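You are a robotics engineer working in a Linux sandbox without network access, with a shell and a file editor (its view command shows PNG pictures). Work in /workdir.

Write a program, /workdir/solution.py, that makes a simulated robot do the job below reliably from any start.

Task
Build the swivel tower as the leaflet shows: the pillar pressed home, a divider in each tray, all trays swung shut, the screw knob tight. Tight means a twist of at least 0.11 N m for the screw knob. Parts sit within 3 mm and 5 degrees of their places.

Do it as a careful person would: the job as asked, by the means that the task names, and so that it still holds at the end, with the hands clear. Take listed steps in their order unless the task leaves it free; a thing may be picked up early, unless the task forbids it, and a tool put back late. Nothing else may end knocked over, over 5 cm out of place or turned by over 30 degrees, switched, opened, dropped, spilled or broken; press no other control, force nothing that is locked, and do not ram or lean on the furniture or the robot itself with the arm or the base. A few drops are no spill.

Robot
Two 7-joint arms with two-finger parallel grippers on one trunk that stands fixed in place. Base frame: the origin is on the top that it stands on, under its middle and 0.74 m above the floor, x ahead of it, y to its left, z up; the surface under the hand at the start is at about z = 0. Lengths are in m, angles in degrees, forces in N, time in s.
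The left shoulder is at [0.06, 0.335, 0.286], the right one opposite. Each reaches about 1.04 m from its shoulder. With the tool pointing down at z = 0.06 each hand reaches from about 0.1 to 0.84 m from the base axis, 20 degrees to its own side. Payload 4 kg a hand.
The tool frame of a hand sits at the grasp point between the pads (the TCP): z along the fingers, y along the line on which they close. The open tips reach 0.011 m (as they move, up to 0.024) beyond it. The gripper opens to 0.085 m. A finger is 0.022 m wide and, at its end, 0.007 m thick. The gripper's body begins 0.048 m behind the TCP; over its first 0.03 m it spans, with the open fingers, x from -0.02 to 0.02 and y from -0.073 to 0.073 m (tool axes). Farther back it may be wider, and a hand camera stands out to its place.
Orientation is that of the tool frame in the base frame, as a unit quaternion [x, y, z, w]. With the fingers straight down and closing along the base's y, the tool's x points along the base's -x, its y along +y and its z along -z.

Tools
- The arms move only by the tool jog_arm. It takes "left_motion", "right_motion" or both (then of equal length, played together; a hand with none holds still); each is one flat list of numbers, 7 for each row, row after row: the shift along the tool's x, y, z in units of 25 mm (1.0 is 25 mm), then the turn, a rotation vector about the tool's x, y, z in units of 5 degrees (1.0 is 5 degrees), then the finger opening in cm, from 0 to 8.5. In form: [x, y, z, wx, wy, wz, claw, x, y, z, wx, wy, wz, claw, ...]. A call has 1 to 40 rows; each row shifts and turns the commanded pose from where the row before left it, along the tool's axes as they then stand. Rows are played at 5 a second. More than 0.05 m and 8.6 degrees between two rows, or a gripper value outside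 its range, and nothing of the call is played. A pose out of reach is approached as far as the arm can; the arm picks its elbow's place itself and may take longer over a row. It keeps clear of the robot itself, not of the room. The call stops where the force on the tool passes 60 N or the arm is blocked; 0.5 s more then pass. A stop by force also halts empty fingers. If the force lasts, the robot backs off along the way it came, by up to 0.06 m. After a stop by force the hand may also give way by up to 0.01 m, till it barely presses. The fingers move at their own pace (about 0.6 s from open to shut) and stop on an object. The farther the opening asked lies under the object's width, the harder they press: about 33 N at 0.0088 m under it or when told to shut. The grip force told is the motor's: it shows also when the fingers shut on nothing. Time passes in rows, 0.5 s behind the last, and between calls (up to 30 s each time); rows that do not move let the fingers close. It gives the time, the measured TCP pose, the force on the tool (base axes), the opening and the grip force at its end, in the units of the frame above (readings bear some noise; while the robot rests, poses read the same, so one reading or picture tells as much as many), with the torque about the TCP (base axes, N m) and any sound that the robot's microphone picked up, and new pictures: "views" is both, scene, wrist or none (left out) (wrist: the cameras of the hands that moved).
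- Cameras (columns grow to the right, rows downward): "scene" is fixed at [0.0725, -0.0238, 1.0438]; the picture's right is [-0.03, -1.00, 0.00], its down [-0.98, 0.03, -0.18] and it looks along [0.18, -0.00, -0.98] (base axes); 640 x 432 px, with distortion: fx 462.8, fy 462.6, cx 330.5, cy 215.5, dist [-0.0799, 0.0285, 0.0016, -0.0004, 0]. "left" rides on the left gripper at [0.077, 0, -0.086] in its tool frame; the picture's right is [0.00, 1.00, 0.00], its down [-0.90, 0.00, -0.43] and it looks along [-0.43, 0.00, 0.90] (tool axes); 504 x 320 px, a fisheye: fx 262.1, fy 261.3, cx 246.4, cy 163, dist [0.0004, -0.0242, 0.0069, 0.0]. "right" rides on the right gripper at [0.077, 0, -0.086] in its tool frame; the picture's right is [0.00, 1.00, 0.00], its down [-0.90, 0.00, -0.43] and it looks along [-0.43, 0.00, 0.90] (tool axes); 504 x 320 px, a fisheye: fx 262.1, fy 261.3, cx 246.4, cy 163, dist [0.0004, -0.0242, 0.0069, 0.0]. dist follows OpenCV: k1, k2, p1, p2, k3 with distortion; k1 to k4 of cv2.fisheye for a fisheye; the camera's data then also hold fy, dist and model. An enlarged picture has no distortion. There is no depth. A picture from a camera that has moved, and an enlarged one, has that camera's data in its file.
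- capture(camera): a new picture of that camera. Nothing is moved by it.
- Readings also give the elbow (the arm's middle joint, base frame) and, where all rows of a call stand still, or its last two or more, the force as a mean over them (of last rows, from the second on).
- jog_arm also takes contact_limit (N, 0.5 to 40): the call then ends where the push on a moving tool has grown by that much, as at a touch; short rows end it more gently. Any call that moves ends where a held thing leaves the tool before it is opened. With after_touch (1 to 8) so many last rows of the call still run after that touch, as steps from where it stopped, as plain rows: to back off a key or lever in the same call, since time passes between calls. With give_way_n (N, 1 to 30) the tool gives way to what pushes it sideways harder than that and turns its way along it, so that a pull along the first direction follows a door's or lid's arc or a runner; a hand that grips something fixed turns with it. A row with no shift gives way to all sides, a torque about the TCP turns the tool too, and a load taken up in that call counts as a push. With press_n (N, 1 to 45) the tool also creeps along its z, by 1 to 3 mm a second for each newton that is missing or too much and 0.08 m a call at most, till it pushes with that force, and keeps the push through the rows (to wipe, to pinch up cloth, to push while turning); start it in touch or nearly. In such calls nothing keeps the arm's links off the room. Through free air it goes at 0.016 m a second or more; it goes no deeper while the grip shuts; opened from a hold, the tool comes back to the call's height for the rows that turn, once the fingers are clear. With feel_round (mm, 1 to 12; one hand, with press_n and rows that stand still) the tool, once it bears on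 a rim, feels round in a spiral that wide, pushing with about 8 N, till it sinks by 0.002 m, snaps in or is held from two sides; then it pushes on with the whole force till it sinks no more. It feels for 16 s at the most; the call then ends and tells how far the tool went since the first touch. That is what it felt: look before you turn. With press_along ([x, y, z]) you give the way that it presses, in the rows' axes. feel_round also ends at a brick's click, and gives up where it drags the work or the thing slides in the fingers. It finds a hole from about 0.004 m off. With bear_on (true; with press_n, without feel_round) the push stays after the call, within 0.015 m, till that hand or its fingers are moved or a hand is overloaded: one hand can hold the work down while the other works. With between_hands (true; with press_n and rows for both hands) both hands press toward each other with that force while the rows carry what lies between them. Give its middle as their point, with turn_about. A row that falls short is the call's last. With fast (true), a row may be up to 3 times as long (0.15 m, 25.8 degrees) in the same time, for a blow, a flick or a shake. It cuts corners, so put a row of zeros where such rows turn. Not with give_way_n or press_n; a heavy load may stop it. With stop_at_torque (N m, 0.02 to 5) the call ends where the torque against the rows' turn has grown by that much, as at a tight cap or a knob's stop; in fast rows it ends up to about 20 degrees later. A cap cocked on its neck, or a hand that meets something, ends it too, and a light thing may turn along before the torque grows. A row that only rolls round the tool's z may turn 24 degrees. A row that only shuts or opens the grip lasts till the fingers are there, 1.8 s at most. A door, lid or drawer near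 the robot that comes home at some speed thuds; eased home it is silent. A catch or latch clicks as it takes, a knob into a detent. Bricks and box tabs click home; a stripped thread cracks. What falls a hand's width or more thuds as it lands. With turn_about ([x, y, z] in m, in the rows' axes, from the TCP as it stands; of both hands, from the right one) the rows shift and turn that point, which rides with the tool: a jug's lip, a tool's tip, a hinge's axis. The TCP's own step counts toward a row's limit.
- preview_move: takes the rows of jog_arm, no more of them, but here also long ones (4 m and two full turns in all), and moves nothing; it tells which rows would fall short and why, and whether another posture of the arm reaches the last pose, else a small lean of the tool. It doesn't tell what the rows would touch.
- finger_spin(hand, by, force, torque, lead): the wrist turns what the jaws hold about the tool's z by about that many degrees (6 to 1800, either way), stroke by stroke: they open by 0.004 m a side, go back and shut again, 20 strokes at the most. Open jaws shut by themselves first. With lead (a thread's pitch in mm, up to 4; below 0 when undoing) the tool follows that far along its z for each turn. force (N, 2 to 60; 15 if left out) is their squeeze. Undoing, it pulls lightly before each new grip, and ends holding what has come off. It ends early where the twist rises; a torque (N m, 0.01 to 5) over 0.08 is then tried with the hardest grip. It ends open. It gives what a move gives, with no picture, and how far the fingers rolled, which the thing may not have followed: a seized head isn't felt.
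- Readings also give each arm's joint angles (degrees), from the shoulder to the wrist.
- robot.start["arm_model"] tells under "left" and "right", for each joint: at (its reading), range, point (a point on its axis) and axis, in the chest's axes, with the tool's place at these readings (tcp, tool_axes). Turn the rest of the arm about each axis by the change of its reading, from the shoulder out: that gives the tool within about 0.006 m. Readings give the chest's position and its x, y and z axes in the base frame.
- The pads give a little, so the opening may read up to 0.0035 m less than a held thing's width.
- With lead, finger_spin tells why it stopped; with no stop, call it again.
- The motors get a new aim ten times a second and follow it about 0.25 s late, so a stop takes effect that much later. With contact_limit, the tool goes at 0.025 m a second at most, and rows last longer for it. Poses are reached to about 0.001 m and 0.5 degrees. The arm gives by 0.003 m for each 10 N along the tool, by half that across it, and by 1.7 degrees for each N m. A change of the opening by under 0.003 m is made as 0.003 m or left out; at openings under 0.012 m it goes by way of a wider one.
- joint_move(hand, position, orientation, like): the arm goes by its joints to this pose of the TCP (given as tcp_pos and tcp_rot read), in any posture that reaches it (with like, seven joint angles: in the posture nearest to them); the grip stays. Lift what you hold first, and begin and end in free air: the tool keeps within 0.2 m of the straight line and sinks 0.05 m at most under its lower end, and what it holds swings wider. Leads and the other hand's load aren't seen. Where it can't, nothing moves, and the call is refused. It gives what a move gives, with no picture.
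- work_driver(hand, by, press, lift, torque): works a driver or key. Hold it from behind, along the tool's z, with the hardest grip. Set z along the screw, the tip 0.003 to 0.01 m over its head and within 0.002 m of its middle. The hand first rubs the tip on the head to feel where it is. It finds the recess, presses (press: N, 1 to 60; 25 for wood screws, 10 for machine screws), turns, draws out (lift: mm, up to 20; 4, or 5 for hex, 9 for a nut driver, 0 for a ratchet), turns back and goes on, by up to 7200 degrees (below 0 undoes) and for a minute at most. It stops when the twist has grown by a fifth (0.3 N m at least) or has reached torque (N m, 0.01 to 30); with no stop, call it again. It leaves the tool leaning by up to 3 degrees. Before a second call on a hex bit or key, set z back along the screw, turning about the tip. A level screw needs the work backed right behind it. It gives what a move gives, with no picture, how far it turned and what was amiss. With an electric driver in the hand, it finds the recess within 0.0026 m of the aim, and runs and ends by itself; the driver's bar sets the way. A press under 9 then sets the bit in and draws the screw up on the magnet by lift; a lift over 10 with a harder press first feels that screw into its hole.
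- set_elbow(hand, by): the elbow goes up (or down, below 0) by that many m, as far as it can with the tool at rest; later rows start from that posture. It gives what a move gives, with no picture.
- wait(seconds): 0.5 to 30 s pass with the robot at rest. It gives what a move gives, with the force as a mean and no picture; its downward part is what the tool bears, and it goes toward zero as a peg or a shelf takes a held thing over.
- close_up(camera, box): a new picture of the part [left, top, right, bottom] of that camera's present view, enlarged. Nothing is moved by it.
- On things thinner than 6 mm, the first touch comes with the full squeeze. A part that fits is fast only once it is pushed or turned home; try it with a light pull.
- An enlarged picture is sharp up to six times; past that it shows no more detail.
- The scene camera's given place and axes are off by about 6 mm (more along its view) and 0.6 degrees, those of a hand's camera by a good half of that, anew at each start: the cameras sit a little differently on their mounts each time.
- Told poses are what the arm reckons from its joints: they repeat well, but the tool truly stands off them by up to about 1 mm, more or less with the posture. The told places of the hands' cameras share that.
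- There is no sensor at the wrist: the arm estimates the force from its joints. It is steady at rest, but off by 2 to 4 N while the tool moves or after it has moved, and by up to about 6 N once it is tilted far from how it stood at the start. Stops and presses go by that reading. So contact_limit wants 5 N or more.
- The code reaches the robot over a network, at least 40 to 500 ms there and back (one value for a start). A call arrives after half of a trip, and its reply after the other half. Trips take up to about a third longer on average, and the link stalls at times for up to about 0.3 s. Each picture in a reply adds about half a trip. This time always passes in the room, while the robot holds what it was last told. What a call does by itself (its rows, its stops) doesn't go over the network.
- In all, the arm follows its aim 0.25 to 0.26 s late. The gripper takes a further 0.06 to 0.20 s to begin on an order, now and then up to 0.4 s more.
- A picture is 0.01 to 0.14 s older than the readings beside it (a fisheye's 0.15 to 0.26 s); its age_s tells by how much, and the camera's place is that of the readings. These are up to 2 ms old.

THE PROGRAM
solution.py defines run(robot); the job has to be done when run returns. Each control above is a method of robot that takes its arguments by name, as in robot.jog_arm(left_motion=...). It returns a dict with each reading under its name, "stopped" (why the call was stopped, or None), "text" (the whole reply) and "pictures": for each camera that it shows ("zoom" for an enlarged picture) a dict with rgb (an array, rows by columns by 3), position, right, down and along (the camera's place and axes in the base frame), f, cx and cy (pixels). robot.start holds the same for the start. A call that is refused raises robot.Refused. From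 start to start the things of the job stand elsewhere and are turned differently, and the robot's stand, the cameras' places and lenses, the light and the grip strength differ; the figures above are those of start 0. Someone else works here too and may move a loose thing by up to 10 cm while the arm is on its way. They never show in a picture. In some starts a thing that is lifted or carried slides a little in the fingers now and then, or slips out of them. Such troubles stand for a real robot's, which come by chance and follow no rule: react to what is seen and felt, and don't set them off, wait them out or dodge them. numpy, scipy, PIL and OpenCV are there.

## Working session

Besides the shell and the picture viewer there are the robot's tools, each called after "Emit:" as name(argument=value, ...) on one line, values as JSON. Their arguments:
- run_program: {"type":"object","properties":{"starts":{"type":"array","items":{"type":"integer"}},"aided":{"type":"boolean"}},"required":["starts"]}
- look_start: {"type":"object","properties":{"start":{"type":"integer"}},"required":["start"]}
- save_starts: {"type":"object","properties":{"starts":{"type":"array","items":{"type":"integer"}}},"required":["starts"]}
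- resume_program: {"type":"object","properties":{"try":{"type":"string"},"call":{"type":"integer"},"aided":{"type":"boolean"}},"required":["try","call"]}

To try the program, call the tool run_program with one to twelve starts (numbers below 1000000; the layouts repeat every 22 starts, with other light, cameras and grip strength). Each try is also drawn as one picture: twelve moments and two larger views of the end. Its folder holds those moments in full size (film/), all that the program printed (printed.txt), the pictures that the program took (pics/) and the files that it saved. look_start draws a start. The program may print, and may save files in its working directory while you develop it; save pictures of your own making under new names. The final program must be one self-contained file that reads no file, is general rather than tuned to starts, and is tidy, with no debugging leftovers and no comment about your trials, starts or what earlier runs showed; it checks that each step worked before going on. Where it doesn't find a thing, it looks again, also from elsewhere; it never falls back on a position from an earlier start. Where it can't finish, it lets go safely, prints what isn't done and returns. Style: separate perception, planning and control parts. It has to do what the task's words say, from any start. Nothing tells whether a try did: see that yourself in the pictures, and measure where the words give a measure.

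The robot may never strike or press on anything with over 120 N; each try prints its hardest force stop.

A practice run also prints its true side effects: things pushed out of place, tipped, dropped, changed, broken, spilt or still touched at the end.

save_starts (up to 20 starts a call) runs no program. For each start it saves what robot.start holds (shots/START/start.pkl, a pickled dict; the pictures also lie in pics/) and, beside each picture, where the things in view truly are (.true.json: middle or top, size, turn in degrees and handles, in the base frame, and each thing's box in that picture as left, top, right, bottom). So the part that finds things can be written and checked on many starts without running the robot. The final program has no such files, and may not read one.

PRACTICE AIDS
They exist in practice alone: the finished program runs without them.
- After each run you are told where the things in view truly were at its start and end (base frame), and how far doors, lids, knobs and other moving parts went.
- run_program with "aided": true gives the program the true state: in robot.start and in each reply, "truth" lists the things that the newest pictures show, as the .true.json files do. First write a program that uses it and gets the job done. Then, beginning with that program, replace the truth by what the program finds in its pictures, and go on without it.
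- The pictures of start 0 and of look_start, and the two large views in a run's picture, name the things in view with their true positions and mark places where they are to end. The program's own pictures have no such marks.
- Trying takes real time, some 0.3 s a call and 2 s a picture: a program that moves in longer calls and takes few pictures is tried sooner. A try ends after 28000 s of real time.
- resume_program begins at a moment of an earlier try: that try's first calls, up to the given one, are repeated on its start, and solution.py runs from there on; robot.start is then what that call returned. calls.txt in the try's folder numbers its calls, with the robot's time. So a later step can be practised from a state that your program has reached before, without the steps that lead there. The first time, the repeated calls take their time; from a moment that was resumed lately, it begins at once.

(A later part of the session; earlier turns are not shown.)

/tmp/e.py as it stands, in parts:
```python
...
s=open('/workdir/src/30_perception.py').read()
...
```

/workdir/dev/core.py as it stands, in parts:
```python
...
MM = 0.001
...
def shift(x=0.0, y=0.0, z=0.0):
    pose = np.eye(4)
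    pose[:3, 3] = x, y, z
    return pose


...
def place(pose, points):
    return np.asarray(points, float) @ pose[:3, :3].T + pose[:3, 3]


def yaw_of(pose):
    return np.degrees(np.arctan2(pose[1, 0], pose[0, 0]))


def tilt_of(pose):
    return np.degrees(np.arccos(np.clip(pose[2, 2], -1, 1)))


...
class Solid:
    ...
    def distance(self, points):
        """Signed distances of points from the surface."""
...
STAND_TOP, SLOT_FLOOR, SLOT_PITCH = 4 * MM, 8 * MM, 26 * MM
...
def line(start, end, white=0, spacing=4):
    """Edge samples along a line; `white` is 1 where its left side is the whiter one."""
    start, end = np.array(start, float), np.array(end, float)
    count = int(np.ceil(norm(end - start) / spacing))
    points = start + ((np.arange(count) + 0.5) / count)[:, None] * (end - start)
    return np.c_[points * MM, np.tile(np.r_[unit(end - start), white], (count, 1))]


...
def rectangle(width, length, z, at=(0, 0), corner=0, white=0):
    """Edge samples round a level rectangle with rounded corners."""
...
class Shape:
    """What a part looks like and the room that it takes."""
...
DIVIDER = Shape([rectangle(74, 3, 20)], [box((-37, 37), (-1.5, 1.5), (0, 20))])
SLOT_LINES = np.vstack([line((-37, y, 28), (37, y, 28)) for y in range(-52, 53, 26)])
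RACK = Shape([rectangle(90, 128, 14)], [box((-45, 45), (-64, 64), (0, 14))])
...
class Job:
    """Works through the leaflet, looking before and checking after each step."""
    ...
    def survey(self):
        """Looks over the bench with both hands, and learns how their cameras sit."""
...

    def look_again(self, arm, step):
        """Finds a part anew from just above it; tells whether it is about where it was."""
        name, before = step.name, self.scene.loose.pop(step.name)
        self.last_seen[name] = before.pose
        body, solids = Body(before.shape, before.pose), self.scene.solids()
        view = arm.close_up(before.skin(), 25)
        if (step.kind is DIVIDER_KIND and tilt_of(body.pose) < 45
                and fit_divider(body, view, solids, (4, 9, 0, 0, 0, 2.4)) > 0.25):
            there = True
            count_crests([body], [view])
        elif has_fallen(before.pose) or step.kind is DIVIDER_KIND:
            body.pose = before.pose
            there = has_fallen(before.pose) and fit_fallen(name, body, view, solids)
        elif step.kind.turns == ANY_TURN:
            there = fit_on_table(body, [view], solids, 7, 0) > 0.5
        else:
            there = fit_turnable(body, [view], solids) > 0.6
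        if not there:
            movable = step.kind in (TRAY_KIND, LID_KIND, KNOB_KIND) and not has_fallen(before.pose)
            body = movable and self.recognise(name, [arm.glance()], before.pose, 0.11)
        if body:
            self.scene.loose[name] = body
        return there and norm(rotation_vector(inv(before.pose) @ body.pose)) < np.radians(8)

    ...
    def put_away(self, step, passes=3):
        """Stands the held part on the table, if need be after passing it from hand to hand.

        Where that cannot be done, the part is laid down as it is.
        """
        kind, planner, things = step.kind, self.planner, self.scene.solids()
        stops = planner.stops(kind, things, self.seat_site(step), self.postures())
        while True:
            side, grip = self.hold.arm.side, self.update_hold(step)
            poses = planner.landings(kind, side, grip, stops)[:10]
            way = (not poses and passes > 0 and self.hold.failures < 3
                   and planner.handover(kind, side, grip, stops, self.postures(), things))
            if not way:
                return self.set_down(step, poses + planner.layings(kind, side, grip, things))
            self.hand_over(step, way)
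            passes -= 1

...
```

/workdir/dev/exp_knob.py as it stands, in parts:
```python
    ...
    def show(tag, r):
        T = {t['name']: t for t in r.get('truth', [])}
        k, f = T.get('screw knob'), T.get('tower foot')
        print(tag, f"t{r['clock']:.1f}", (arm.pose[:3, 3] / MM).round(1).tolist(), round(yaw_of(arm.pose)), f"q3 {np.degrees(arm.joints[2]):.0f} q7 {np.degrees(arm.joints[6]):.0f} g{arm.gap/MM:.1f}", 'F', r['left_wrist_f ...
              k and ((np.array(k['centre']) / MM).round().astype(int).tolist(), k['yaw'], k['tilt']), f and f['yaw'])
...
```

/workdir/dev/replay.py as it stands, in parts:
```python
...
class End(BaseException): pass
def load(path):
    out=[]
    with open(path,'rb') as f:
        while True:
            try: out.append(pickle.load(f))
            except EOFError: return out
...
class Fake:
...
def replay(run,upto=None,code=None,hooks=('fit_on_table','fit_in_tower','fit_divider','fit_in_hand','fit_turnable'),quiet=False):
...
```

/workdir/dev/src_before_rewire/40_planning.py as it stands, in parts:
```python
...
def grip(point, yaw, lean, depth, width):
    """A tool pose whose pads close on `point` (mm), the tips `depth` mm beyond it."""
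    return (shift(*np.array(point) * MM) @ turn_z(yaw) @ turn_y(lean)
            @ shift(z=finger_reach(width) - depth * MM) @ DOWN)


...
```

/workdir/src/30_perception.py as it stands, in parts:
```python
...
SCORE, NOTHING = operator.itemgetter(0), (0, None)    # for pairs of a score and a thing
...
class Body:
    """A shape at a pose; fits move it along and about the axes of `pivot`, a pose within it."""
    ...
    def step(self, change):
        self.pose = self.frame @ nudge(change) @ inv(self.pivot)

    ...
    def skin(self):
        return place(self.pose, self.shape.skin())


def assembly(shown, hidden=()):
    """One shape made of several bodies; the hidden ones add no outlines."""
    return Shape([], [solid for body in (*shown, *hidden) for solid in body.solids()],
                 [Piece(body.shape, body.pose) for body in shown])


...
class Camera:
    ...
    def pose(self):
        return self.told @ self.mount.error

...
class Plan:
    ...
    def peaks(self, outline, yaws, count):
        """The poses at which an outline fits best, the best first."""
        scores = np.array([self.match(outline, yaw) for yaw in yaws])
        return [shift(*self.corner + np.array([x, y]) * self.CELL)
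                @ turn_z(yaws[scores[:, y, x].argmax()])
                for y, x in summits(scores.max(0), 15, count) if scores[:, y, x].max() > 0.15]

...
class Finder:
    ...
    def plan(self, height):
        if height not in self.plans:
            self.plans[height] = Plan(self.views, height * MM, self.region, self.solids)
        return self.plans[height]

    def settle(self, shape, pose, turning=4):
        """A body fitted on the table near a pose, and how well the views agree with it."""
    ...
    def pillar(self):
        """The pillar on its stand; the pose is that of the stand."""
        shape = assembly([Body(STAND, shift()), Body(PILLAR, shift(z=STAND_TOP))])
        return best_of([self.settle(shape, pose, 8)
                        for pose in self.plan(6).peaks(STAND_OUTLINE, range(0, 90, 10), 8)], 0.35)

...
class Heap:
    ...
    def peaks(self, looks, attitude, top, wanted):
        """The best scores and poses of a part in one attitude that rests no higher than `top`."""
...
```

View /workdir/runs/024_start38/film.png

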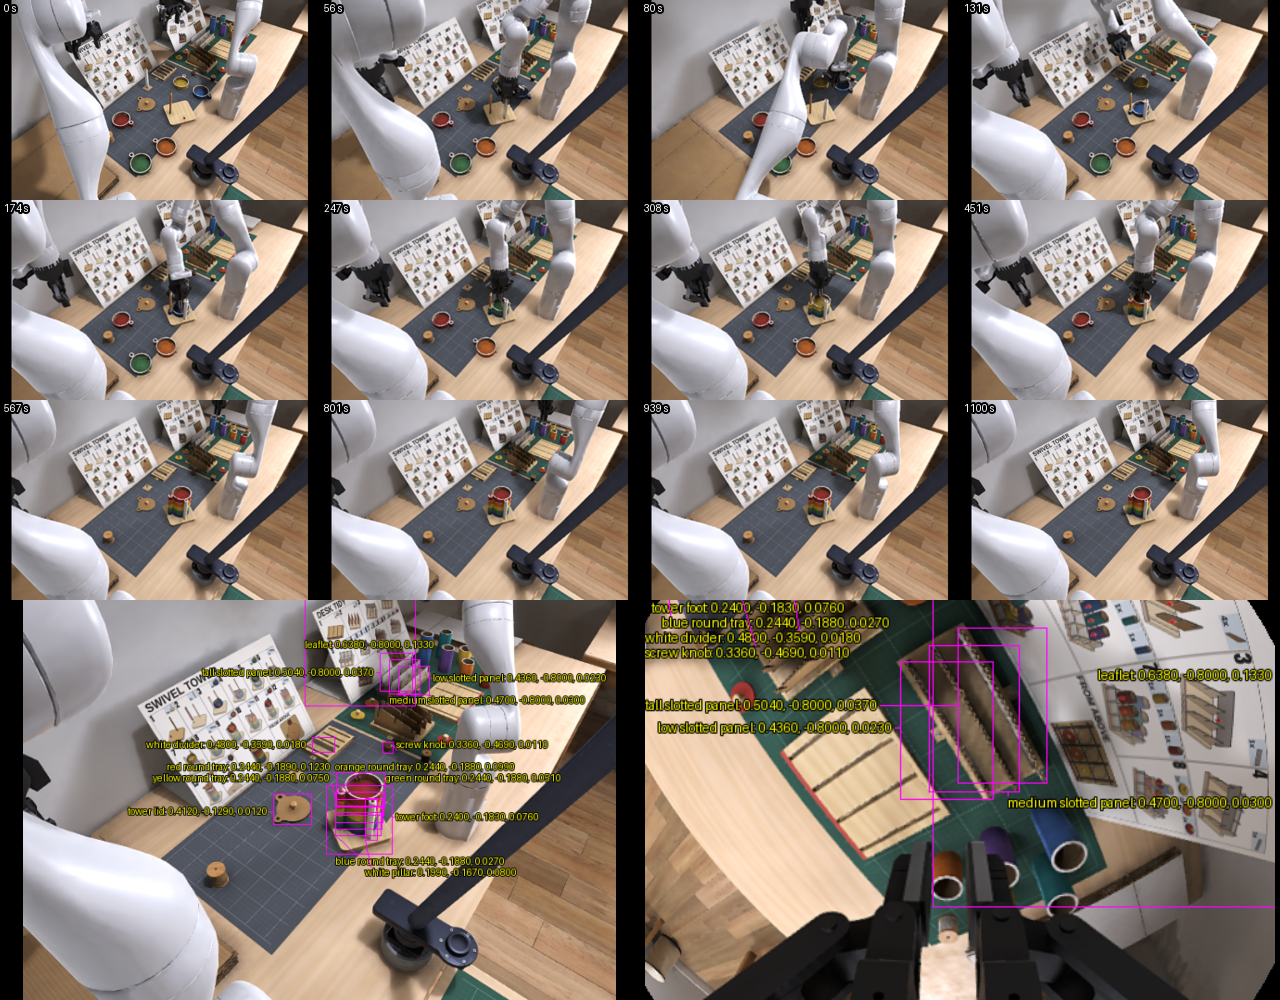

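```bash
cd /workdir/dev; cat > tr.py <<'EOF'
"""tr.py RUN [upto]: replays a run and traces the job's main steps"""
from replay import *; import replay as R
run=sys.argv[1]; upto=int(sys.argv[2]) if len(sys.argv)>2 else None; frm=int(sys.argv[3]) if len(sys.argv)>3 else 0
mod=R.module; st={}
def module(path):
    m=mod(path)
    def P(p): return f"({p[0,3]*1000:.0f},{p[1,3]*1000:.0f},{p[2,3]*1000:.0f}) y{m.yaw_of(p):.0f} t{m.tilt_of(p):.0f}"
    def wrap(cls,name,show):
        f=getattr(cls,name)
        def g(s,*a,**k):
            if cls is m.Job: st['job']=s
            r=f(s,*a,**k); n=st['job'].robot.n
            if n>=frm: print(f'[{n}] {name}',show(s,r,*a))
            return r
        setattr(cls,name,g)
    wrap(m.Job,'survey',lambda s,r:[P(s.scene.foot),*[f'{k[-12:]} {P(b.pose)}' for k,b in {**s.scene.fixed,**s.scene.loose}.items()]])
    wrap(m.Job,'plan',lambda s,r,step:f"{step.name} {r[0].side} direct {r[1]} cost {r[0].cost:.1f} lean {r[0].grip.lean:.0f}")
    wrap(m.Job,'look_again',lambda s,r,arm,step:f"{r} {step.name in s.scene.loose and P(s.scene.loose[step.name].pose)}")
    wrap(m.Job,'note',lambda s,r,step,b:f"{step.name} {P(b.pose)} built {step.name in s.scene.built}")
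    wrap(m.Job,'set_down',lambda s,r,step,p:P(s.scene.loose[step.name].pose))
    wrap(m.Job,'hand_over',lambda s,r,step,w:w.side)
    wrap(m.Scene,'strays',lambda s,r,name,shape,views,near,reach,*a:f"{P(near)} {reach} {[P(b.pose) for b in r]}")
    return m
R.module=module
m,job,robot,ev=replay(run,upto,hooks=())
EOF
export OMP_NUM_THREADS=1; (timeout 500 python3 tr.py 024_start38 300 > o1.txt 2>&1 & timeout 500 python3 tr.py 024_start35 110 > o2.txt 2>&1; wait); cat o1.txt o2.txt
```

```text
[9] survey ['(240,-196,-0) y-35 t0', 'stand (475,-230,0) y0 t0', 'rack (480,-447,0) y0 t0', 'pillar (475,-230,4) y0 t0', 'he blue tray (480,-395,8) y0 t0', 'e green tray (480,-421,8) y0 t0', ' yellow tray (480,-447,8) y0 t0', ' orange tray (480,-473,8) y0 t0', 'the red tray (480,-499,8) y0 t0', 'blue tray (227,-362,-0) y91 t0', 'green tray (211,120,0) y-94 t0', 'yellow tray (348,-358,0) y-165 t0', 'orange tray (177,2,-0) y-82 t0', 'red tray (424,12,0) y103 t0', 'lid (400,-137,0) y-99 t0', 'knob (337,-469,0) y-0 t0']
[9] plan pillar right direct True cost 0.6 lean 0
[14] look_again True (475,-231,4) y0 t0
[30] note pillar (200,-169,16) y40 t0 built True
[30] plan blue tray left direct True cost 1.5 lean 0
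[33] look_again True (226,-361,1) y91 t0
[55] note blue tray (239,-194,16) y-35 t0 built True
[55] plan divider of the blue tray right direct True cost 4.5 lean 24
[58] look_again True (480,-385,8) y0 t0
[65] divider of the blue tray: it found no way there; nothing moved
[84] note divider of the blue tray (240,-194,17) y-35 t0 built True
[84] plan green tray left direct True cost 1.4 lean 12
[87] look_again True (211,120,1) y-94 t0
[105] note green tray (240,-193,39) y-34 t1 built True
[105] plan divider of the green tray right direct True cost 3.6 lean 6
[108] look_again True (480,-412,8) y-0 t0
[125] note divider of the green tray (241,-194,42) y-34 t0 built True
[125] plan yellow tray right direct True cost 2.0 lean 12
[127] look_again True (347,-359,1) y-165 t0
[145] note yellow tray (240,-194,63) y-33 t0 built True
[145] plan divider of the yellow tray right direct True cost 1.2 lean 17
[147] look_again True (480,-438,8) y0 t0
[164] note divider of the yellow tray (240,-195,66) y-34 t0 built True
[164] plan orange tray left direct True cost 0.3 lean 0
[167] look_again True (178,2,1) y-82 t0
[185] note orange tray (240,-194,88) y-34 t0 built True
[185] divider of the orange tray: no hand can get at it
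[195] strays (480,-473,0) y0 t0 0.12 ['(480,-360,9) y-0 t0']
[201] strays (480,-360,19) y-0 t0 0.08 ['(481,-334,8) y-0 t0']
[201] note divider of the orange tray (481,-334,8) y-0 t0 built False
[201] plan divider of the orange tray right direct True cost 1.1 lean 0
[204] look_again True (481,-334,8) y-0 t0
[221] note divider of the orange tray (240,-194,90) y-34 t0 built True
[221] plan red tray right direct True cost 0.5 lean 0
[224] look_again True (424,12,1) y103 t0
[242] note red tray (241,-195,112) y-34 t1 built True
[242] divider of the red tray: no hand can get at it
[252] strays (480,-499,0) y0 t0 0.12 ['(369,-613,8) y177 t0']
[258] strays (369,-613,18) y177 t0 0.08 ['(329,-638,15) y1 t0']
[258] note divider of the red tray (329,-638,15) y1 t0 built False
[258] divider of the red tray: no hand can get at it
[266] strays (329,-638,0) y0 t0 0.12 ['(439,-747,10) y90 t0']
[272] strays (439,-747,20) y90 t0 0.08 ['(436,-751,9) y90 t0']
[272] note divider of the red tray (436,-751,9) y90 t0 built False
[272] divider of the red tray: no hand can get at it
[280] strays (436,-751,0) y0 t0 0.12 ['(436,-831,20) y90 t0']
[286] strays (436,-831,30) y90 t0 0.08 ['(435,-828,9) y90 t0']
[286] note divider of the red tray (435,-828,9) y90 t0 built False
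[286] divider of the red tray: no hand can get at it
[294] strays (435,-668,0) y0 t0 0.12 ['(436,-762,19) y90 t0']
[300] strays (436,-762,29) y90 t0 0.08 ['(435,-759,9) y90 t0']
[300] note divider of the red tray (435,-759,9) y90 t0 built False
[300] divider of the red tray: no hand can get at it
end
[9] survey ['(222,538,-0) y107 t0', 'stand (476,469,-0) y0 t0', 'rack (481,329,0) y0 t0', 'pillar (476,469,4) y0 t0', 'he blue tray (481,381,8) y0 t0', 'e green tray (481,355,8) y0 t0', ' yellow tray (481,329,8) y0 t0', ' orange tray (481,303,8) y0 t0', 'the red tray (481,277,8) y0 t0', 'blue tray (188,378,0) y88 t0', 'green tray (112,797,-0) y85 t0', 'yellow tray (302,339,0) y178 t0', 'orange tray (260,717,-0) y-104 t0', 'red tray (429,710,-0) y-109 t0', 'lid (372,550,-0) y-87 t0', 'knob (424,449,0) y0 t0']
[9] plan pillar left direct True cost 0.1 lean 0
[11] look_again True (476,470,4) y0 t0
[29] note pillar (236,490,15) y16 t0 built True
[29] plan blue tray left direct True cost 3.2 lean 24
[31] look_again True (189,380,0) y88 t0
[49] note blue tray (220,538,15) y106 t0 built True
[49] plan divider of the blue tray left direct True cost 2.9 lean 6
[51] look_again False False
[57] strays (481,381,0) y0 t0 0.12 ['(481,315,8) y-0 t0']
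[63] strays (481,315,18) y-0 t0 0.08 ['(481,341,8) y-0 t0']
[63] note divider of the blue tray (481,341,8) y-0 t0 built False
[63] divider of the blue tray: no hand can get at it
[71] strays (481,341,0) y0 t0 0.12 ['(481,315,8) y-0 t0']
[77] strays (481,315,18) y-0 t0 0.08 ['(481,367,8) y-0 t0']
[77] note divider of the blue tray (481,367,8) y-0 t0 built False
[77] divider of the blue tray: no hand can get at it
[85] strays (481,367,0) y0 t0 0.12 ['(481,367,8) y-0 t0']
[91] strays (481,367,18) y-0 t0 0.08 ['(481,367,7) y-0 t0']
[91] note divider of the blue tray (481,367,7) y-0 t0 built False
[91] divider of the blue tray: no hand can get at it
[99] strays (481,367,0) y0 t0 0.12 ['(481,289,9) y-0 t0']
[105] strays (481,289,19) y-0 t0 0.08 ['(481,263,8) y-0 t0']
[105] note divider of the blue tray (481,263,8) y-0 t0 built False
[105] divider of the blue tray: no hand can get at it
end
```

```bash
cd /workdir/dev; cat > mksurvey.py <<'EOF'
import glob,pickle,os
out={}
if os.path.exists('data/surveys.pkl'): out=pickle.load(open('data/surveys.pkl','rb'))
for p in sorted(glob.glob('/workdir/runs/*/log.pkl'))[::-1]:
    run=p.split('/')[-2]; s=int(run.split('start')[1].split('_')[0])
    if s in out: continue
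    L=[]
    with open(p,'rb') as f:
        try:
            for k in range(10): L.append(pickle.load(f))
        except EOFError: continue
    if [l[0] for l in L]==['start']+['jog_arm','capture','capture']*3: out[s]=L
pickle.dump(out,open('data/surveys.pkl','wb')); print(sorted(out))
EOF
python3 mksurvey.py; cat > sv.py <<'EOF'
from replay import *; import core; from core import *; import time
S=pickle.load(open('/workdir/dev/data/surveys.pkl','rb'))
np.set_printoptions(precision=2,suppress=True,linewidth=200)
def finder_of(s):
    got=[]; F=core.Finder
    class Spy(F):
        def find(self,name): got.append(self); raise End()
    core.Finder=Spy
    try: Job(Fake(S[s])).survey()
    except End: pass
    core.Finder=F
    return F(got[0].views,got[0].region)
if __name__=='__main__':
  for s in sorted(S)[int(sys.argv[1])::2]:
    f=finder_of(s); st=f.pillar(); y=st.pose[1,3]-0.155
    out=[]
    for p in f.plan(28).peaks(SLOT_LINES, range(0,180,6),3):
        sc,b=f.settle(RACK,p); out.append(f"({(b.pose[0,3]-0.48)/MM:.0f},{(b.pose[1,3]-y)/MM:.0f}) {sc:.2f}")
    print(s,round(y,2),out,flush=True)
EOF
export OMP_NUM_THREADS=1; (python3 sv.py 0 > o1.txt 2>&1 & python3 sv.py 1 > o2.txt 2>&1; wait); cat o1.txt o2.txt | sort -n
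```

```text
[0, 1, 2, 3, 4, 5, 6, 7, 8, 9, 10, 11, 12, 13, 14, 15, 16, 17, 18, 19, 22, 23, 24, 25, 33, 35, 36, 37, 38, 39, 40, 41]
0 -0.28 ['(0,1) 0.64', '(0,-43) 0.55', '(0,25) 0.40']
1 -0.29 ['(1,-0) 0.70', '(0,-25) 0.37', '(1,22) 0.41']
2 -0.19 ['(0,6) 0.51', '(0,-16) 0.58', '(0,23) 0.45']
3 -0.29 ['(-1,-0) 0.76', '(-1,25) 0.48', '(-1,-47) 0.49']
4 -0.33 ['(-50,-0) 0.82', '(-50,21) 0.54', '(-50,-24) 0.46']
5 -0.19 ['(-1,-0) 0.69', '(-135,-154) 0.19', '(-1,-16) 0.48']
6 0.02 ['(-135,-156) 0.17', '(0,0) 0.64', '(-122,-124) 0.16']
7 -0.29 ['(0,-0) 0.62', '(0,25) 0.35', '(-139,-165) 0.21']
8 -0.29 ['(0,-0) 0.82', '(-128,-166) 0.25', '(-156,-165) 0.30']
9 -0.49 ['(-0,-0) 0.74', '(-150,-271) 0.30', '(-0,27) 0.44']
10 -0.23 ['(-48,3) 0.59', '(-48,-44) 0.60', '(-48,-17) 0.57']
11 0.02 ['(-150,-165) 0.29', '(-0,-61) 0.43', '(-0,-0) 0.70']
12 -0.29 ['(-0,-0) 0.70', '(-0,-58) 0.34', '(-114,-153) 0.16']
13 0.32 ['(-0,-0) 0.86', '(-0,-33) 0.63', '(-0,26) 0.53']
14 -0.29 ['(-0,-0) 0.78', '(-0,24) 0.49', '(-133,-165) 0.26']
15 0.02 ['(-136,-154) 0.20', '(-115,-158) 0.17', '(0,0) 0.66']
16 -0.38 ['(-0,-0) 0.79', '(-150,-271) 0.32', '(-0,23) 0.55']
17 0.01 ['(-150,-164) 0.23', '(-0,-0) 0.74', '(-109,-155) 0.15']
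18 -0.24 ['(-135,-153) 0.16', '(-1,-57) 0.36', '(-1,0) 0.70']
19 0.01 ['(1,-0) 0.57', '(1,34) 0.41', '(-148,-166) 0.23']
22 -0.29 ['(1,0) 0.66', '(0,-60) 0.40', '(0,-35) 0.58']
23 -0.29 ['(-1,-0) 0.72', '(-1,24) 0.46', '(-1,-48) 0.47']
24 -0.18 ['(-0,-1) 0.72', '(-0,-59) 0.37', '(-0,33) 0.51']
25 -0.29 ['(0,-0) 0.77', '(0,-58) 0.39', '(0,23) 0.50']
33 0.01 ['(-149,-166) 0.29', '(0,-0) 0.64', '(-108,-156) 0.18']
35 0.31 ['(1,15) 0.53', '(-2,-16) 0.30', '(-120,-165) 0.16']
36 -0.29 ['(0,0) 0.77', '(0,-50) 0.40', '(0,24) 0.52']
37 0.01 ['(-151,-165) 0.24', '(-2,0) 0.66', '(-148,-187) 0.30']
38 -0.39 ['(0,-61) 0.46', '(0,0) 0.63', '(0,-31) 0.35']
39 0.01 ['(-1,24) 0.52', '(-1,-0) 0.77', '(-150,-164) 0.23']
40 -0.24 ['(-0,0) 0.75', '(-0,24) 0.51', '(-150,-271) 0.26']
41 0.01 ['(-134,-155) 0.15', '(-1,-0) 0.60', '(-1,-58) 0.30']
```

```bash
cd /workdir/dev; cat > sv2.py <<'EOF'
from sv import *
FULL=assembly([Body(Shape([rectangle(90,128,14,white=1)],RACK.solids),shift()),*(Body(DIVIDER,shift(0,k*SLOT_PITCH,SLOT_FLOOR)) for k in range(-2,3))])
ENDS=Shape([line((45,64,14),(-45,64,14),1),line((-45,-64,14),(45,-64,14),1),*[line((45,s*64,14),(45,s*40,14),-s) for s in (1,-1)],*[line((-45,s*64,14),(-45,s*40,14),s) for s in (1,-1)]],FULL.solids)
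for s in sorted(S)[int(sys.argv[1])::2]:
    f=finder_of(s); st=f.pillar(); y=st.pose[1,3]-0.155
    sc,b=max((f.settle(RACK,p) for p in f.plan(28).peaks(SLOT_LINES, range(0,180,6),3)),key=SCORE)
    out={}
    for nm,sh in (('full',FULL),('ends',ENDS)):
        R=[]
        for d in np.arange(-66,67,6):
            e,c=f.settle(sh,b.pose@shift(y=d*MM),2); R.append((e,(c.pose[1,3]-y)/MM))
        R.sort(reverse=True); nx=next(r for r in R if abs(r[1]-R[0][1])>5)
        out[nm]=f"{R[0][1]:.0f} {R[0][0]:.2f} next {nx[1]:.0f} {nx[0]:.2f}"
    print(s,out,flush=True)
EOF
export OMP_NUM_THREADS=1; (python3 sv2.py 0 > o1.txt 2>&1 & python3 sv2.py 1 > o2.txt 2>&1; wait); cat o1.txt o2.txt | sort -n
```

```text
0 {'full': '1 0.42 next 7 0.34', 'ends': '1 0.48 next -43 0.46'}
1 {'full': '-0 0.46 next 25 0.34', 'ends': '-0 0.59 next 14 0.44'}
2 {'full': '-1 0.43 next 5 0.36', 'ends': '-1 0.55 next -42 0.45'}
3 {'full': '-0 0.49 next 25 0.38', 'ends': '-0 0.64 next 15 0.44'}
4 {'full': '-1 0.55 next -6 0.40', 'ends': '-0 0.73 next -67 0.53'}
5 {'full': '-0 0.42 next 26 0.33', 'ends': '-0 0.52 next -68 0.44'}
6 {'full': '-0 0.42 next -46 0.34', 'ends': '-0 0.51 next -45 0.38'}
7 {'full': '-0 0.41 next 26 0.32', 'ends': '0 0.44 next 14 0.36'}
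8 {'full': '-0 0.54 next 26 0.40', 'ends': '-0 0.72 next -67 0.50'}
9 {'full': '-0 0.46 next -6 0.36', 'ends': '-0 0.59 next 15 0.44'}
10 {'full': '-1 0.46 next 7 0.39', 'ends': '-44 0.60 next -0 0.56'}
11 {'full': '-0 0.42 next 29 0.33', 'ends': '-0 0.56 next -68 0.40'}
12 {'full': '-0 0.42 next 26 0.31', 'ends': '-0 0.54 next -46 0.42'}
13 {'full': '-0 0.58 next -44 0.45', 'ends': '-0 0.77 next -43 0.62'}
14 {'full': '-0 0.50 next 26 0.38', 'ends': '-0 0.63 next -48 0.45'}
15 {'full': '-0 0.41 next -52 0.34', 'ends': '-0 0.47 next -42 0.37'}
16 {'full': '-0 0.48 next 26 0.37', 'ends': '-0 0.66 next -67 0.44'}
17 {'full': '-0 0.47 next 26 0.36', 'ends': '-0 0.57 next -68 0.45'}
18 {'full': '0 0.46 next 6 0.34', 'ends': '0 0.57 next -44 0.47'}
19 {'full': '-0 0.37 next 26 0.32', 'ends': '66 0.42 next 1 0.39'}
22 {'full': '0 0.45 next 27 0.35', 'ends': '0 0.49 next 67 0.42'}
23 {'full': '-0 0.45 next 25 0.35', 'ends': '-0 0.57 next 15 0.43'}
24 {'full': '-1 0.46 next 25 0.35', 'ends': '-1 0.57 next -68 0.48'}
25 {'full': '-0 0.49 next 5 0.36', 'ends': '-0 0.62 next -45 0.45'}
33 {'full': '-0 0.41 next 26 0.32', 'ends': '0 0.52 next -67 0.39'}
35 {'full': '-0 0.50 next 11 0.42', 'ends': '-0 0.58 next 67 0.37'}
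36 {'full': '0 0.49 next 27 0.37', 'ends': '0 0.65 next -15 0.44'}
37 {'full': '0 0.40 next 28 0.32', 'ends': '1 0.50 next 67 0.41'}
38 {'full': '0 0.44 next -49 0.36', 'ends': '0 0.47 next -66 0.46'}
39 {'full': '-0 0.49 next 26 0.38', 'ends': '0 0.64 next -67 0.46'}
40 {'full': '0 0.54 next 25 0.43', 'ends': '0 0.70 next -15 0.45'}
41 {'full': '-1 0.42 next -47 0.33', 'ends': '-0 0.47 next 14 0.40'}
```

```bash
cd /workdir; sed -n 326,474p src/40_planning.py; cat runs/024_start40/printed.txt | head -5; cd dev; OMP_NUM_THREADS=1 python3 tr.py 024_start40 150 60
```

```text
        return Route(self.legs + later.legs, later.joints, np.vstack([self.balls, later.balls]))


@dataclass
class Site:
    """Where a part is taken or put, what stands round it, and from how far above it is reached."""
    pose: np.ndarray
    things: list
    above: float
    crowding: dict = field(default_factory=dict)    # by the tool's pose
    visits: dict = field(default_factory=dict)      # by arm and grip


@dataclass
class Transfer:
    """A way to carry a part: which arm holds it how, and the pose that it is put to."""
    side: str
    grip: Grip
    target: np.ndarray
    cost: float
    balls: np.ndarray = None


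def opposite(side):
    return "left" if side == "right" else "right"


def way_out(pose):
    """The steepest direction in which a part slides out between the pads."""
    return unit(np.array([0, 0, 1]) - pose[2, 1] * pose[:3, 1])


def robot_solids(chains):
    """The fixed parts of the robot: the arms' bases and the camera pole."""
    solids = [cylinder(55, (0, 80)), box((-110, 75), (-30, 30), (0, 125)),
              cylinder(20, (0, 1000)).moved(shift(0.02) @ turn_y(-13))]
    for chain in chains.values():
        solids += [cylinder(50, (0, 200)).moved(chain.base),
                   cylinder(72, (200, 350)).moved(chain.base)]
    return solids


def bench_solids(bench):
    """What surrounds the work place, in the frame of the pillar's stand with the rack at -y.

    The leaflets lean behind stand and rack, a neighbour's things lie beyond the rack, and
    walls close the bench at the back and at its other end.
    """
    slope = shift(0.058) @ turn_y(36)
    solids = [box((0, 150), span, (0, 335)).moved(slope) for span in ((-178, 258), (-790, -350))]
    solids += [box((-230, 60), (-700, -290), (0, 80)), cylinder(24, (0, 46), (-80, 345)),
               box((-250, 250), (430, 800), (0, 40)), box((290, 400), (-1500, 1500), (0, 2000)),
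               box((-1000, 400), (800, 900), (0, 2000))]
    return [solid.moved(bench) for solid in solids]


def lookouts(near, spacing):
    """Places to search from, the nearest first: a grid over the bench, and one in its gaps."""
    steps = [step for step in itertools.product(range(-16, 17), repeat=2) if sum(step) % 2 == 0]
    steps.sort(key=lambda step: norm(step) + 3 * (step[0] % 2))
    spots = near[:2, 3] + np.array(steps) * spacing / 2
    return [shift(x, y) for x, y in spots if 0.03 < x < 0.7 and abs(y) < 0.8]


class Planner:
    """Chooses arms, grips and routes that keep clear of everything known."""
    HOVER, HEADROOM, STANDOFF = 0.06, 0.21, 0.08
    TABLE = box((-2000, 2000), (-2000, 2000), (-100, 0))

    def __init__(self, chains):
        self.chains, self.robot, self.bench = chains, robot_solids(chains), []
        self.place, self.skins = shift(), {}
        self.shunned = []    # tool poses at which taking the present part has failed
        self.neighbour = {side: cylinder(60, (200, 720)).moved(chains[opposite(side)].base)
                          for side in chains}

    def set_bench(self, pose):
        self.place, self.bench = pose, bench_solids(pose)

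    def skin(self, gap):
        """Points on the fingers and on the rest of the hand."""
        if gap not in self.skins:
            self.skins[gap] = [np.vstack([solid.surface(spacing) for solid in solids(gap)])
                               for solids, spacing in ((finger_solids, 7 * MM),
                                                       (hand_solids, 12 * MM))]
        return self.skins[gap]

    def crowding(self, pose, gap, things):
        """How near the hand comes to things at a pose: 0 is free, inf is too near."""
        fingers, hand = (place(pose, points) for points in self.skin(gap))
        balls = place(pose, HAND_BALLS[:, :3])

        def near(solids):
            return [s for s in solids if (s.distance(balls) - HAND_BALLS[:, 3]).min() < 0.045]

        things, fixed = near(things), near(self.robot + self.bench)
        spare = min(clearance(fingers, [*things, self.TABLE]) * 4 - 6 * MM,
                    clearance(hand, things) - 4 * MM, hand[:, 2].min() - 0.015,
                    clearance(np.vstack([fingers, hand]), fixed) - 8 * MM)
        return np.inf if spare < 0 else 1.5 * max(1 - spare / 0.012, 0) ** 2

    def sweep(self, side, poses, elbows):
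        """The balls that an arm sweeps, or None if it would meet the bench or the other arm."""
        balls = self.chains[side].balls(poses, np.array(elbows))
        links = balls[:-len(HAND_BALLS) * len(poses)]
        hit = any((solid.distance(links[:, :3]) < links[:, 3]).any() for solid in self.bench)
        hit |= (self.neighbour[side].distance(balls[:, :3]) < balls[:, 3] + 0.005).any()
        return None if hit else balls

    def trace(self, side, joints, poses):
        """The route along given poses, or None if the arm cannot follow them."""
        if not poses:
            return Route([], joints, np.empty((0, 4)))
        followed = self.chains[side].follow(joints, poses)
        balls = self.sweep(side, poses, followed[1]) if followed else None
        return None if balls is None else Route([(poses, None)], followed[0], balls)

    def route(self, side, joints, start, end, things, load=(), dip=0.0, fussy=False):
        """A route up, across and down, from whose end the tool can sink by `dip` and rise again.

        `load` holds points of a carried part in the tool frame.  A fussy route must leave the
        arm in a good posture.
        """
        body = np.vstack([HAND_BALLS, *(np.r_[point, 0] for point in load)])
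        fixed = [*self.bench, *self.robot, self.TABLE]

        def gaps(poses, solids):
            centres = np.stack([place(pose, body[:, :3]) for pose in poses])
            return np.array([(solid.distance(centres) - body[:, 3]).min() for solid in solids])

        allowed = gaps([start, end], fixed) - 4 * MM

        def clear(poses, margin):
            least = np.r_[np.minimum(allowed, margin), [margin] * len(things)]
            return (gaps(poses, fixed + things) > least).all()

        low = shift(z=-dip) @ end
        onward = climb(end, low) + climb(low, raised(end, self.HEADROOM if dip else 0))
        glides, spare = itertools.tee(self.glides(side, joints, start, end, clear))
        easy = (route for route in glides if self.chains[side].is_easy(route.joints))
        swings, high = self.swings(side, joints, start, end, clear), raised(end, self.HEADROOM)
        both = (first + then for first in self.glides(side, joints, start, high, clear)
                for then in self.swings(side, first.joints, high, end, clear))
        routes = itertools.chain(easy, swings, both, () if fussy else spare)
        return next((route for route in routes if self.trace(side, route.joints, onward)), None)

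    def glides(self, side, joints, start, end, clear):
        """The lowest clear routes in rows: a straight one, and one round the shoulder."""
        chain = self.chains[side]
green tray: the fingers closed to 0.0 mm
green tray: the left arm fell short: stopped in row 8 (left hand): the force on the tool passed its limit at 60 N (the readings are from after the stop); the commanded pose is now the measured one
red tray: its sleeve caught on the rod
stroke 248 441 sunk 0.8 tower -0.1 False
stroke 248 689 sunk 1.8 tower 0.4 False
[72] note divider of the blue tray (214,-85,17) y77 t0 built True
[72] plan green tray right direct True cost 2.2 lean 0
[78] look_again True (205,263,-1) y175 t0
[81] green tray: the fingers closed to 0.0 mm
[85] plan green tray right direct True cost 3.8 lean 12
[86] green tray: the left arm fell short: stopped in row 8 (left hand): the force on the tool passed its limit at 60 N (the readings are from after the stop); the commanded pose is now the measured one
[90] plan green tray right direct True cost 3.8 lean 12
[94] look_again False False
[103] strays (205,263,0) y0 t0 0.12 ['(284,259,0) y174 t0']
[109] strays (284,254,12) y174 t0 0.08 ['(284,260,0) y174 t0']
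[109] note green tray (284,260,0) y174 t0 built False
[109] plan green tray right direct True cost 1.4 lean 0
[112] look_again True (285,260,2) y174 t0
[131] note green tray (215,-86,39) y-102 t1 built True
[131] plan divider of the green tray left direct True cost 1.7 lean 17
[134] look_again True (480,-209,8) y-0 t0
end
```

```bash
cd /workdir/dev; cat > lg.py <<'EOF'
"""lg.py RUN a b: the calls in short"""
from replay import *
L=load(f'/workdir/runs/{sys.argv[1]}/log.pkl'); np.set_printoptions(precision=1,suppress=True,linewidth=200)
from scipy.spatial.transform import Rotation as Ro
for n in range(int(sys.argv[2]),int(sys.argv[3])+1):
    name,kw,r=L[n]
    if isinstance(r,str): print(n,name,'REFUSED',r); continue
    sides=[s for s in('left','right') if f'{s}_motion' in kw or kw.get('hand')==s]
    s=f"{n} {r.get('clock',0):.1f} {name} "+' '.join(f"{k}={v if not isinstance(v,list) else len(v)//7}" for k,v in kw.items() if k not in('position','like','orientation','press_along','box'))
    for a in sides:
        z=Ro.from_quat(r[f'{a}_tcp_rot']).as_matrix()
        s+=f" -> {np.array(r[f'{a}_tcp_pos'])*1000} gap {r[f'{a}_finger_gap']*1000:.1f} F {np.array(r[f'{a}_wrist_force'])}"
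        if len(sys.argv)>4: s+=f" el {np.array(r[f'{a}_elbow'])*1000} q {np.round(r[f'{a}_joint angles'])} z {z[:,2]}"
    print(s,(r.get('stopped') or '')[:70],r.get('heard') or '')
EOF
python3 lg.py 024_start40 73 94 q; ls ../runs/024_start40/film
```

```text
73 134.7 jog_arm left_motion=12 -> [440.1 330.5 319.5] gap 12.1 F [ 0.3  1.2 -0.2] el [138.1 274.2 696.1] q [ 40.  12.  51.  94. -10.  78.  37.] z [ 0. -0. -1.]  
74 140.2 jog_arm left_motion=16 -> [-128.4  654.7  317.8] gap 12.1 F [ 5.8 -9.6 -2.5] el [-227.   353.1  593. ] q [  2. -44.  75.  97.  43.  94. -23.] z [-0.  0. -1.]  
75 146.3 joint_move hand=left -> [-129.8  656.9  322.4] gap 12.1 F [ 3.1 -9.   4.8] el [ 28.  379.9 702. ] q [-117.    8.    4.   95.   -1.   75.   26.] z [-0.  0. -1.]  
76 147.3 jog_arm left_motion=2 -> [-129.7  657.1  322.2] gap 12.1 F [  4.2 -14.7   7.2] el [ 28. 381. 702.] q [-117.    8.    4.   95.   -1.   75.   26.] z [-0.  0. -1.]  
77 155.8 jog_arm right_motion=40 -> [224.1 297.8  96.8] gap 17.6 F [0.  1.2 0.8] el [172.    7.1 511.9] q [  72.   58.   -7.   53.    6.   70. -111.] z [-0.  0. -1.]  
78 0.0 close_up camera=right  
79 157.2 jog_arm right_motion=2 -> [226.9 296.   55.8] gap 17.6 F [0.9 0.9 0.5] el [179.9  14.1 496. ] q [  72.   60.   -8.   55.    7.   65. -112.] z [-0.  0. -1.]  
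80 158.8 jog_arm right_motion=5 contact_limit=7 -> [227.1 296.3  33.7] gap 17.6 F [0.4 1.1 0.3] el [181.   19.9 485.9] q [  72.   62.   -8.   56.    7.   63. -112.] z [-0.  0. -1.]  
81 160.1 jog_arm right_motion=1 -> [226.9 295.9  33.4] gap 0.0 F [ 0.4  1.4 -0.4] el [180.8  19.1 487. ] q [  72.   62.   -8.   56.    7.   63. -112.] z [-0.  0. -1.]  
82 161.1 jog_arm right_motion=2 -> [226.9 295.9  33.4] gap 0.0 F [ 0.4  1.4 -0.6] el [180.8  19.1 487. ] q [  72.   62.   -8.   56.    7.   63. -112.] z [-0.  0. -1.]  
83 162.0 jog_arm right_motion=1 -> [226.9 295.9  33.5] gap 12.1 F [ 0.4  1.4 -0.6] el [180.8  19.1 487. ] q [  72.   62.   -8.   56.    7.   63. -112.] z [-0.  0. -1.]  
84 163.8 jog_arm right_motion=6 contact_limit=7 -> [226.9 295.7  63.8] gap 12.1 F [ 0.1 -0.1 -1.6] el [177.9  12.2 501. ] q [  72.   59.   -8.   55.    7.   66. -112.] z [-0.  0. -1.]  
85 164.9 jog_arm right_motion=3 -> [227.2 295.9  83.7] gap 12.1 F [ 0.1 -0.1 -0.4] el [177.    7.1 509. ] q [  72.   58.   -8.   54.    7.   68. -112.] z [-0.  0. -1.]  
86 169.5 jog_arm left_motion=9 -> [172.1 664.9 320.6] gap 12.1 F [-0.7  1.  -0.5] el [ 55.1 389.  703.1] q [-89.   8. -18.  96.   1.  78.  23.] z [ 0. -0. -1.] stopped in row 8 (left hand): the force on the tool passed its limit a 
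87 170.4 jog_arm right_motion=2 -> [227.1 295.9  83.6] gap 12.1 F [-0.5  0.1  0.1] el [177.    7.1 509. ] q [  72.   58.   -8.   54.    7.   68. -112.] z [-0.  0. -1.]  
88 171.2 jog_arm right_motion=1 -> [227.1 295.9  83.6] gap 12.1 F [-0.6 -0.1  0.3] el [177.    7.1 509. ] q [  72.   58.   -8.   54.    7.   68. -112.] z [-0.  0. -1.]  
89 172.9 jog_arm right_motion=6 contact_limit=7 -> [227.4 295.9 114. ] gap 12.1 F [-0.6 -0.2 -0.9] el [174.    0.9 520. ] q [  72.   56.   -8.   52.    6.   72. -111.] z [-0.  0. -1.]  
90 174.1 jog_arm right_motion=3 -> [227.2 295.9 134.2] gap 12.1 F [ 0.5  0.6 -1. ] el [172.1  -3.1 526.2] q [  72.   55.   -8.   50.    6.   74. -111.] z [-0.  0. -1.]  
91 180.3 jog_arm left_motion=13 -> [416.3 198.6 321.9] gap 12.1 F [ 0.1  0.2 -0.6] el [183.  402.9 681.9] q [-27.  21. -65.  91.  18.  80.   7.] z [-0. -0. -1.]  
92 182.5 jog_arm right_motion=8 -> [193.5 300.9  92.3] gap 18.0 F [0.5 0.3 0. ] el [212.9  21.  460. ] q [ 67.  66. -21.  39.   9.  84. -56.] z [-0.2 -0.1 -1. ]  
93 0.0 close_up camera=right  
94 0.0 capture camera=right  
00_0s.png
01_37s.png
02_59s.png
03_95s.png
04_135s.png
05_174s.png
06_281s.png
07_348s.png
08_443s.png
09_551s.png
10_683s.png
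11_823s.png
```

```bash
cd /workdir/dev; cat > t1.py <<'EOF'
from replay import *
m,job,robot,ev=replay('024_start40',76,hooks=(),quiet=True)
a=job.arms['left']; P=job.planner; np.set_printoptions(precision=3,suppress=True)
print(a.pose); print(P.place[:3,3])
fingers,hand=(m.place(a.pose,p) for p in P.skin(a.gap))
for s in P.bench: print(s.pose[:3,3],s.half,round(s.distance(hand).min(),3),round(s.distance(fingers).min(),3))
EOF
OMP_NUM_THREADS=1 python3 t1.py; cat mockall.sh; sed -n 1,80p mock.py
```

```text
[[-0.097  0.995 -0.008 -0.13 ]
 [ 0.994  0.098  0.039  0.657]
 [ 0.04  -0.004 -0.999  0.322]
 [ 0.     0.     0.     1.   ]]
[ 0.475 -0.081  0.   ]
[ 0.692 -0.042  0.091] [0.075 0.218 0.168] 0.85 0.854
[ 0.691 -0.652  0.091] [0.075 0.22  0.168] 1.278 1.293
[ 0.389 -0.576  0.04 ] [0.145 0.205 0.04 ] 1.081 1.102
[0.395 0.264 0.023] [0.024 0.024 0.023] 0.664 0.664
[0.476 0.534 0.02 ] [0.25  0.185 0.02 ] 0.441 0.428
[ 0.82  -0.082  1.   ] [0.055 1.5   1.   ] 0.826 0.876
[0.176 0.769 1.   ] [0.7  0.05 1.  ] -0.034 0.049
cd /workdir; cat src/*.py > dev/core.py; export OMP_NUM_THREADS=1 OPENBLAS_NUM_THREADS=1; (python3 dev/mock.py "${1:-range(0,10)}" > /tmp/a.txt 2>&1 & python3 dev/mock.py "${2:-range(10,20)}" > /tmp/b.txt 2>&1; wait); cat /tmp/a.txt /tmp/b.txt | cut -c1-400
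from util import *
from layouts import layout,start
import core,traceback
class Refused(Exception): pass
class Mock:
    Refused=Refused
    def __init__(s,n):
        s.start=start(n); s.t=0; s.log=[]
    def attach(s,job):
        s.job=job; s.q={h:a.joints.copy() for h,a in job.arms.items()}; s.aim={h:a.chain.forward(a.joints)[0] for h,a in job.arms.items()}
        s.off={h:inv(s.aim[h])@a.pose for h,a in job.arms.items()}; s.aim={h:a.pose.copy() for h,a in job.arms.items()}; s.gap={h:0.085 for h in s.q}; s.sw=0; s.mingap=1; s.elb=0
    def reply(s,text=''):
        r={'stopped':None,'text':text}
        for h,a in s.job.arms.items():
            r[h+'_tcp_pos']=s.aim[h][:3,3]; r[h+'_tcp_rot']=Rotation.from_matrix(s.aim[h][:3,:3]).as_quat(); r[h+'_joint angles']=np.degrees(s.q[h]); r[h+'_finger_gap']=s.gap[h]; r[h+'_elbow']=a.chain.forward(s.q[h])[2]
        return r
    def jog_arm(s,**kw):
        n=0
        for h,a in s.job.arms.items():
            if h+'_motion' not in kw: continue
            R=np.array(kw[h+'_motion']).reshape(-1,7); n=len(R); o=[x for x in s.job.arms.values() if x is not a][0]
            for r in R:
                assert norm(r[:3])*.025<=0.05 and (norm(r[3:6])*5<=8.6 or (norm(r[:5])<1e-6 and abs(r[5])*5<=24)),r
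                s.aim[h]=s.aim[h]@nudge(np.r_[r[:3]*.025,np.radians(r[3:6]*5)])
                keep=a.chain.LEAST_ROOM; a.chain.LEAST_ROOM=keep*0; f=a.chain.follow(s.q[h],[s.aim[h]]); a.chain.LEAST_ROOM=keep
                if f is None: s.log.append(f'SHORT {h} {np.degrees(s.q[h]).round().tolist()} {s.aim[h][:3,3].round(2)} '+'/'.join(f.name for f in traceback.extract_stack()[-7:-2])); return s.reply('out of reach')
                s.q[h]=f[0]; s.sw=max(s.sw,abs(np.degrees(f[0][2]))); s.mingap=min(s.mingap,ball_gap(a.chain.balls([s.aim[h]],f[1]),o.balls()))
            s.gap[h]=R[-1,6]/100 or s.job.width[h]
        s.t+=n*0.2+0.8
        return s.reply()
    def joint_move(s,hand,position,orientation,like):
        a=s.job.arms[hand]; q=np.radians(like); s.t+=1+np.degrees(abs(q-s.q[hand]).max())/20; s.elb+=1; s.q[hand]=q
        s.aim[hand]=shift(*position); s.aim[hand][:3,:3]=Rotation.from_quat(orientation).as_matrix(); return s.reply()
class MJob(Job):
    def survey(s):
        L=layout(s.n); tp={t['name']:true_pose(t) for t in L}; sc=s.scene; P=shift(*tp['white pillar'][:2,3])
        if s.m is not None:
            tp={t['name']:true_pose(t) for t in layout(s.m)}; d=P@inv(shift(*tp['white pillar'][:2,3])); tp={k:d@v for k,v in tp.items()}
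        sc.foot=tp['tower foot']; sc.fixed['stand']=Body(STAND,P); sc.loose['pillar']=Body(PILLAR,P@shift(z=STAND_TOP))
        sc.set_rack(Body(RACK,P@shift(0.005,-0.155)),[x.name for x in s.steps if x.kind is DIVIDER_KIND]); s.planner.set_bench(sc.bench()); s.width={}
        for k in TRAY_HUES: sc.loose[k]=Body(TRAY,tp[k.replace(' ',' round ')])
        sc.loose['lid']=Body(LID,tp['tower lid']); sc.loose['knob']=Body(KNOB,shift(*tp['screw knob'][:3,3]))
        s.last_seen={x.name:shift() for x in s.steps}
        paths={}
        for a in s.arms.values():
            out=np.array([0.31,a.pose[1,3]])-a.chain.shoulder[:2]; out[0]=max(out[0],np.sqrt(max(.09-out[1]**2,0))); w=np.sign(a.chain.roll(a.pose))
            a.follow(glide(a.aim,a.chain.upright([*a.chain.shoulder[:2]+out,0.37],120*w))); a.follow([a.aim@turn_z(-w*k) for k in range(20,241,20)])
    def plan(s,step):
        t,d=super().plan(step); s.robot.log.append(f"{step.name[0] if 'div' in step.name else step.name[:2]}{t.side[0].upper()}{t.cost:.0f}{'' if d else '>'}"); return t,d
    def look_again(s,arm,step): return True
    def sight_tower(s,step):
        high=shift(z=s.CARRY-step.seat[2,3])@s.over_seat(step); s.watch(s.hold.arm,high,s.scene.tower())
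    def align(s,step):
        s.sight_tower(step); arm=s.hold.arm; seat=s.over_seat(step); s.travel(arm,shift(z=step.lift+.003)@seat,dip=step.lift+.003); return seat
    def fit(s,step,seat): s.hold.arm.reach(seat); s.release(step)
    def tighten(s,step): pass
    def look_at_seat(s,step):
        arm=s.working; body=Body(step.kind.shape,s.scene.seat(step))
        s.watch(arm,raised(shift(z=0.02)@arm.aim,s.CARRY+0.02),body); s.scene.built[step.name]=Body(body.shape,step.seat); s.scene.loose.pop(step.name,None); return True
    def close_on(s,arm,body,grip,way): s.width[arm.side]=grip.width; return super().close_on(arm,body,grip,way)
    def measure_hold(s,step,*p): return s.hold.body.pose,None
    def hand_over(s,step,way): s.robot.log.append(f'H{s.hold.grip.lean:.0f}-{way.grip.lean:.0f}c{way.cost:.0f}'); super().hand_over(step,way)
    def set_down(s,step,poses):
        super().set_down(step,poses)
        if has_fallen(s.scene.loose[step.name].pose): s.robot.log.append('LAID')
if __name__=='__main__':
  for n in eval(sys.argv[1]):
    m=Mock(n%100); j=MJob(m); j.n=n%100; j.m=n//100-1 if n>=100 else None; j.ATTEMPTS=1; m.attach(j); t0=time.time()
    core.print=lambda *a: m.log.append('['+' '.join(a).replace('divider of the ','d ')[:60]+']') if 'built' not in a[0] else None
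    j.run(); print(n,*m.log,f'| T{m.t:.0f} c{time.time()-t0:.0f} sw{m.sw:.0f} e{m.elb} g{m.mingap*1000:.0f}',flush=True)
```

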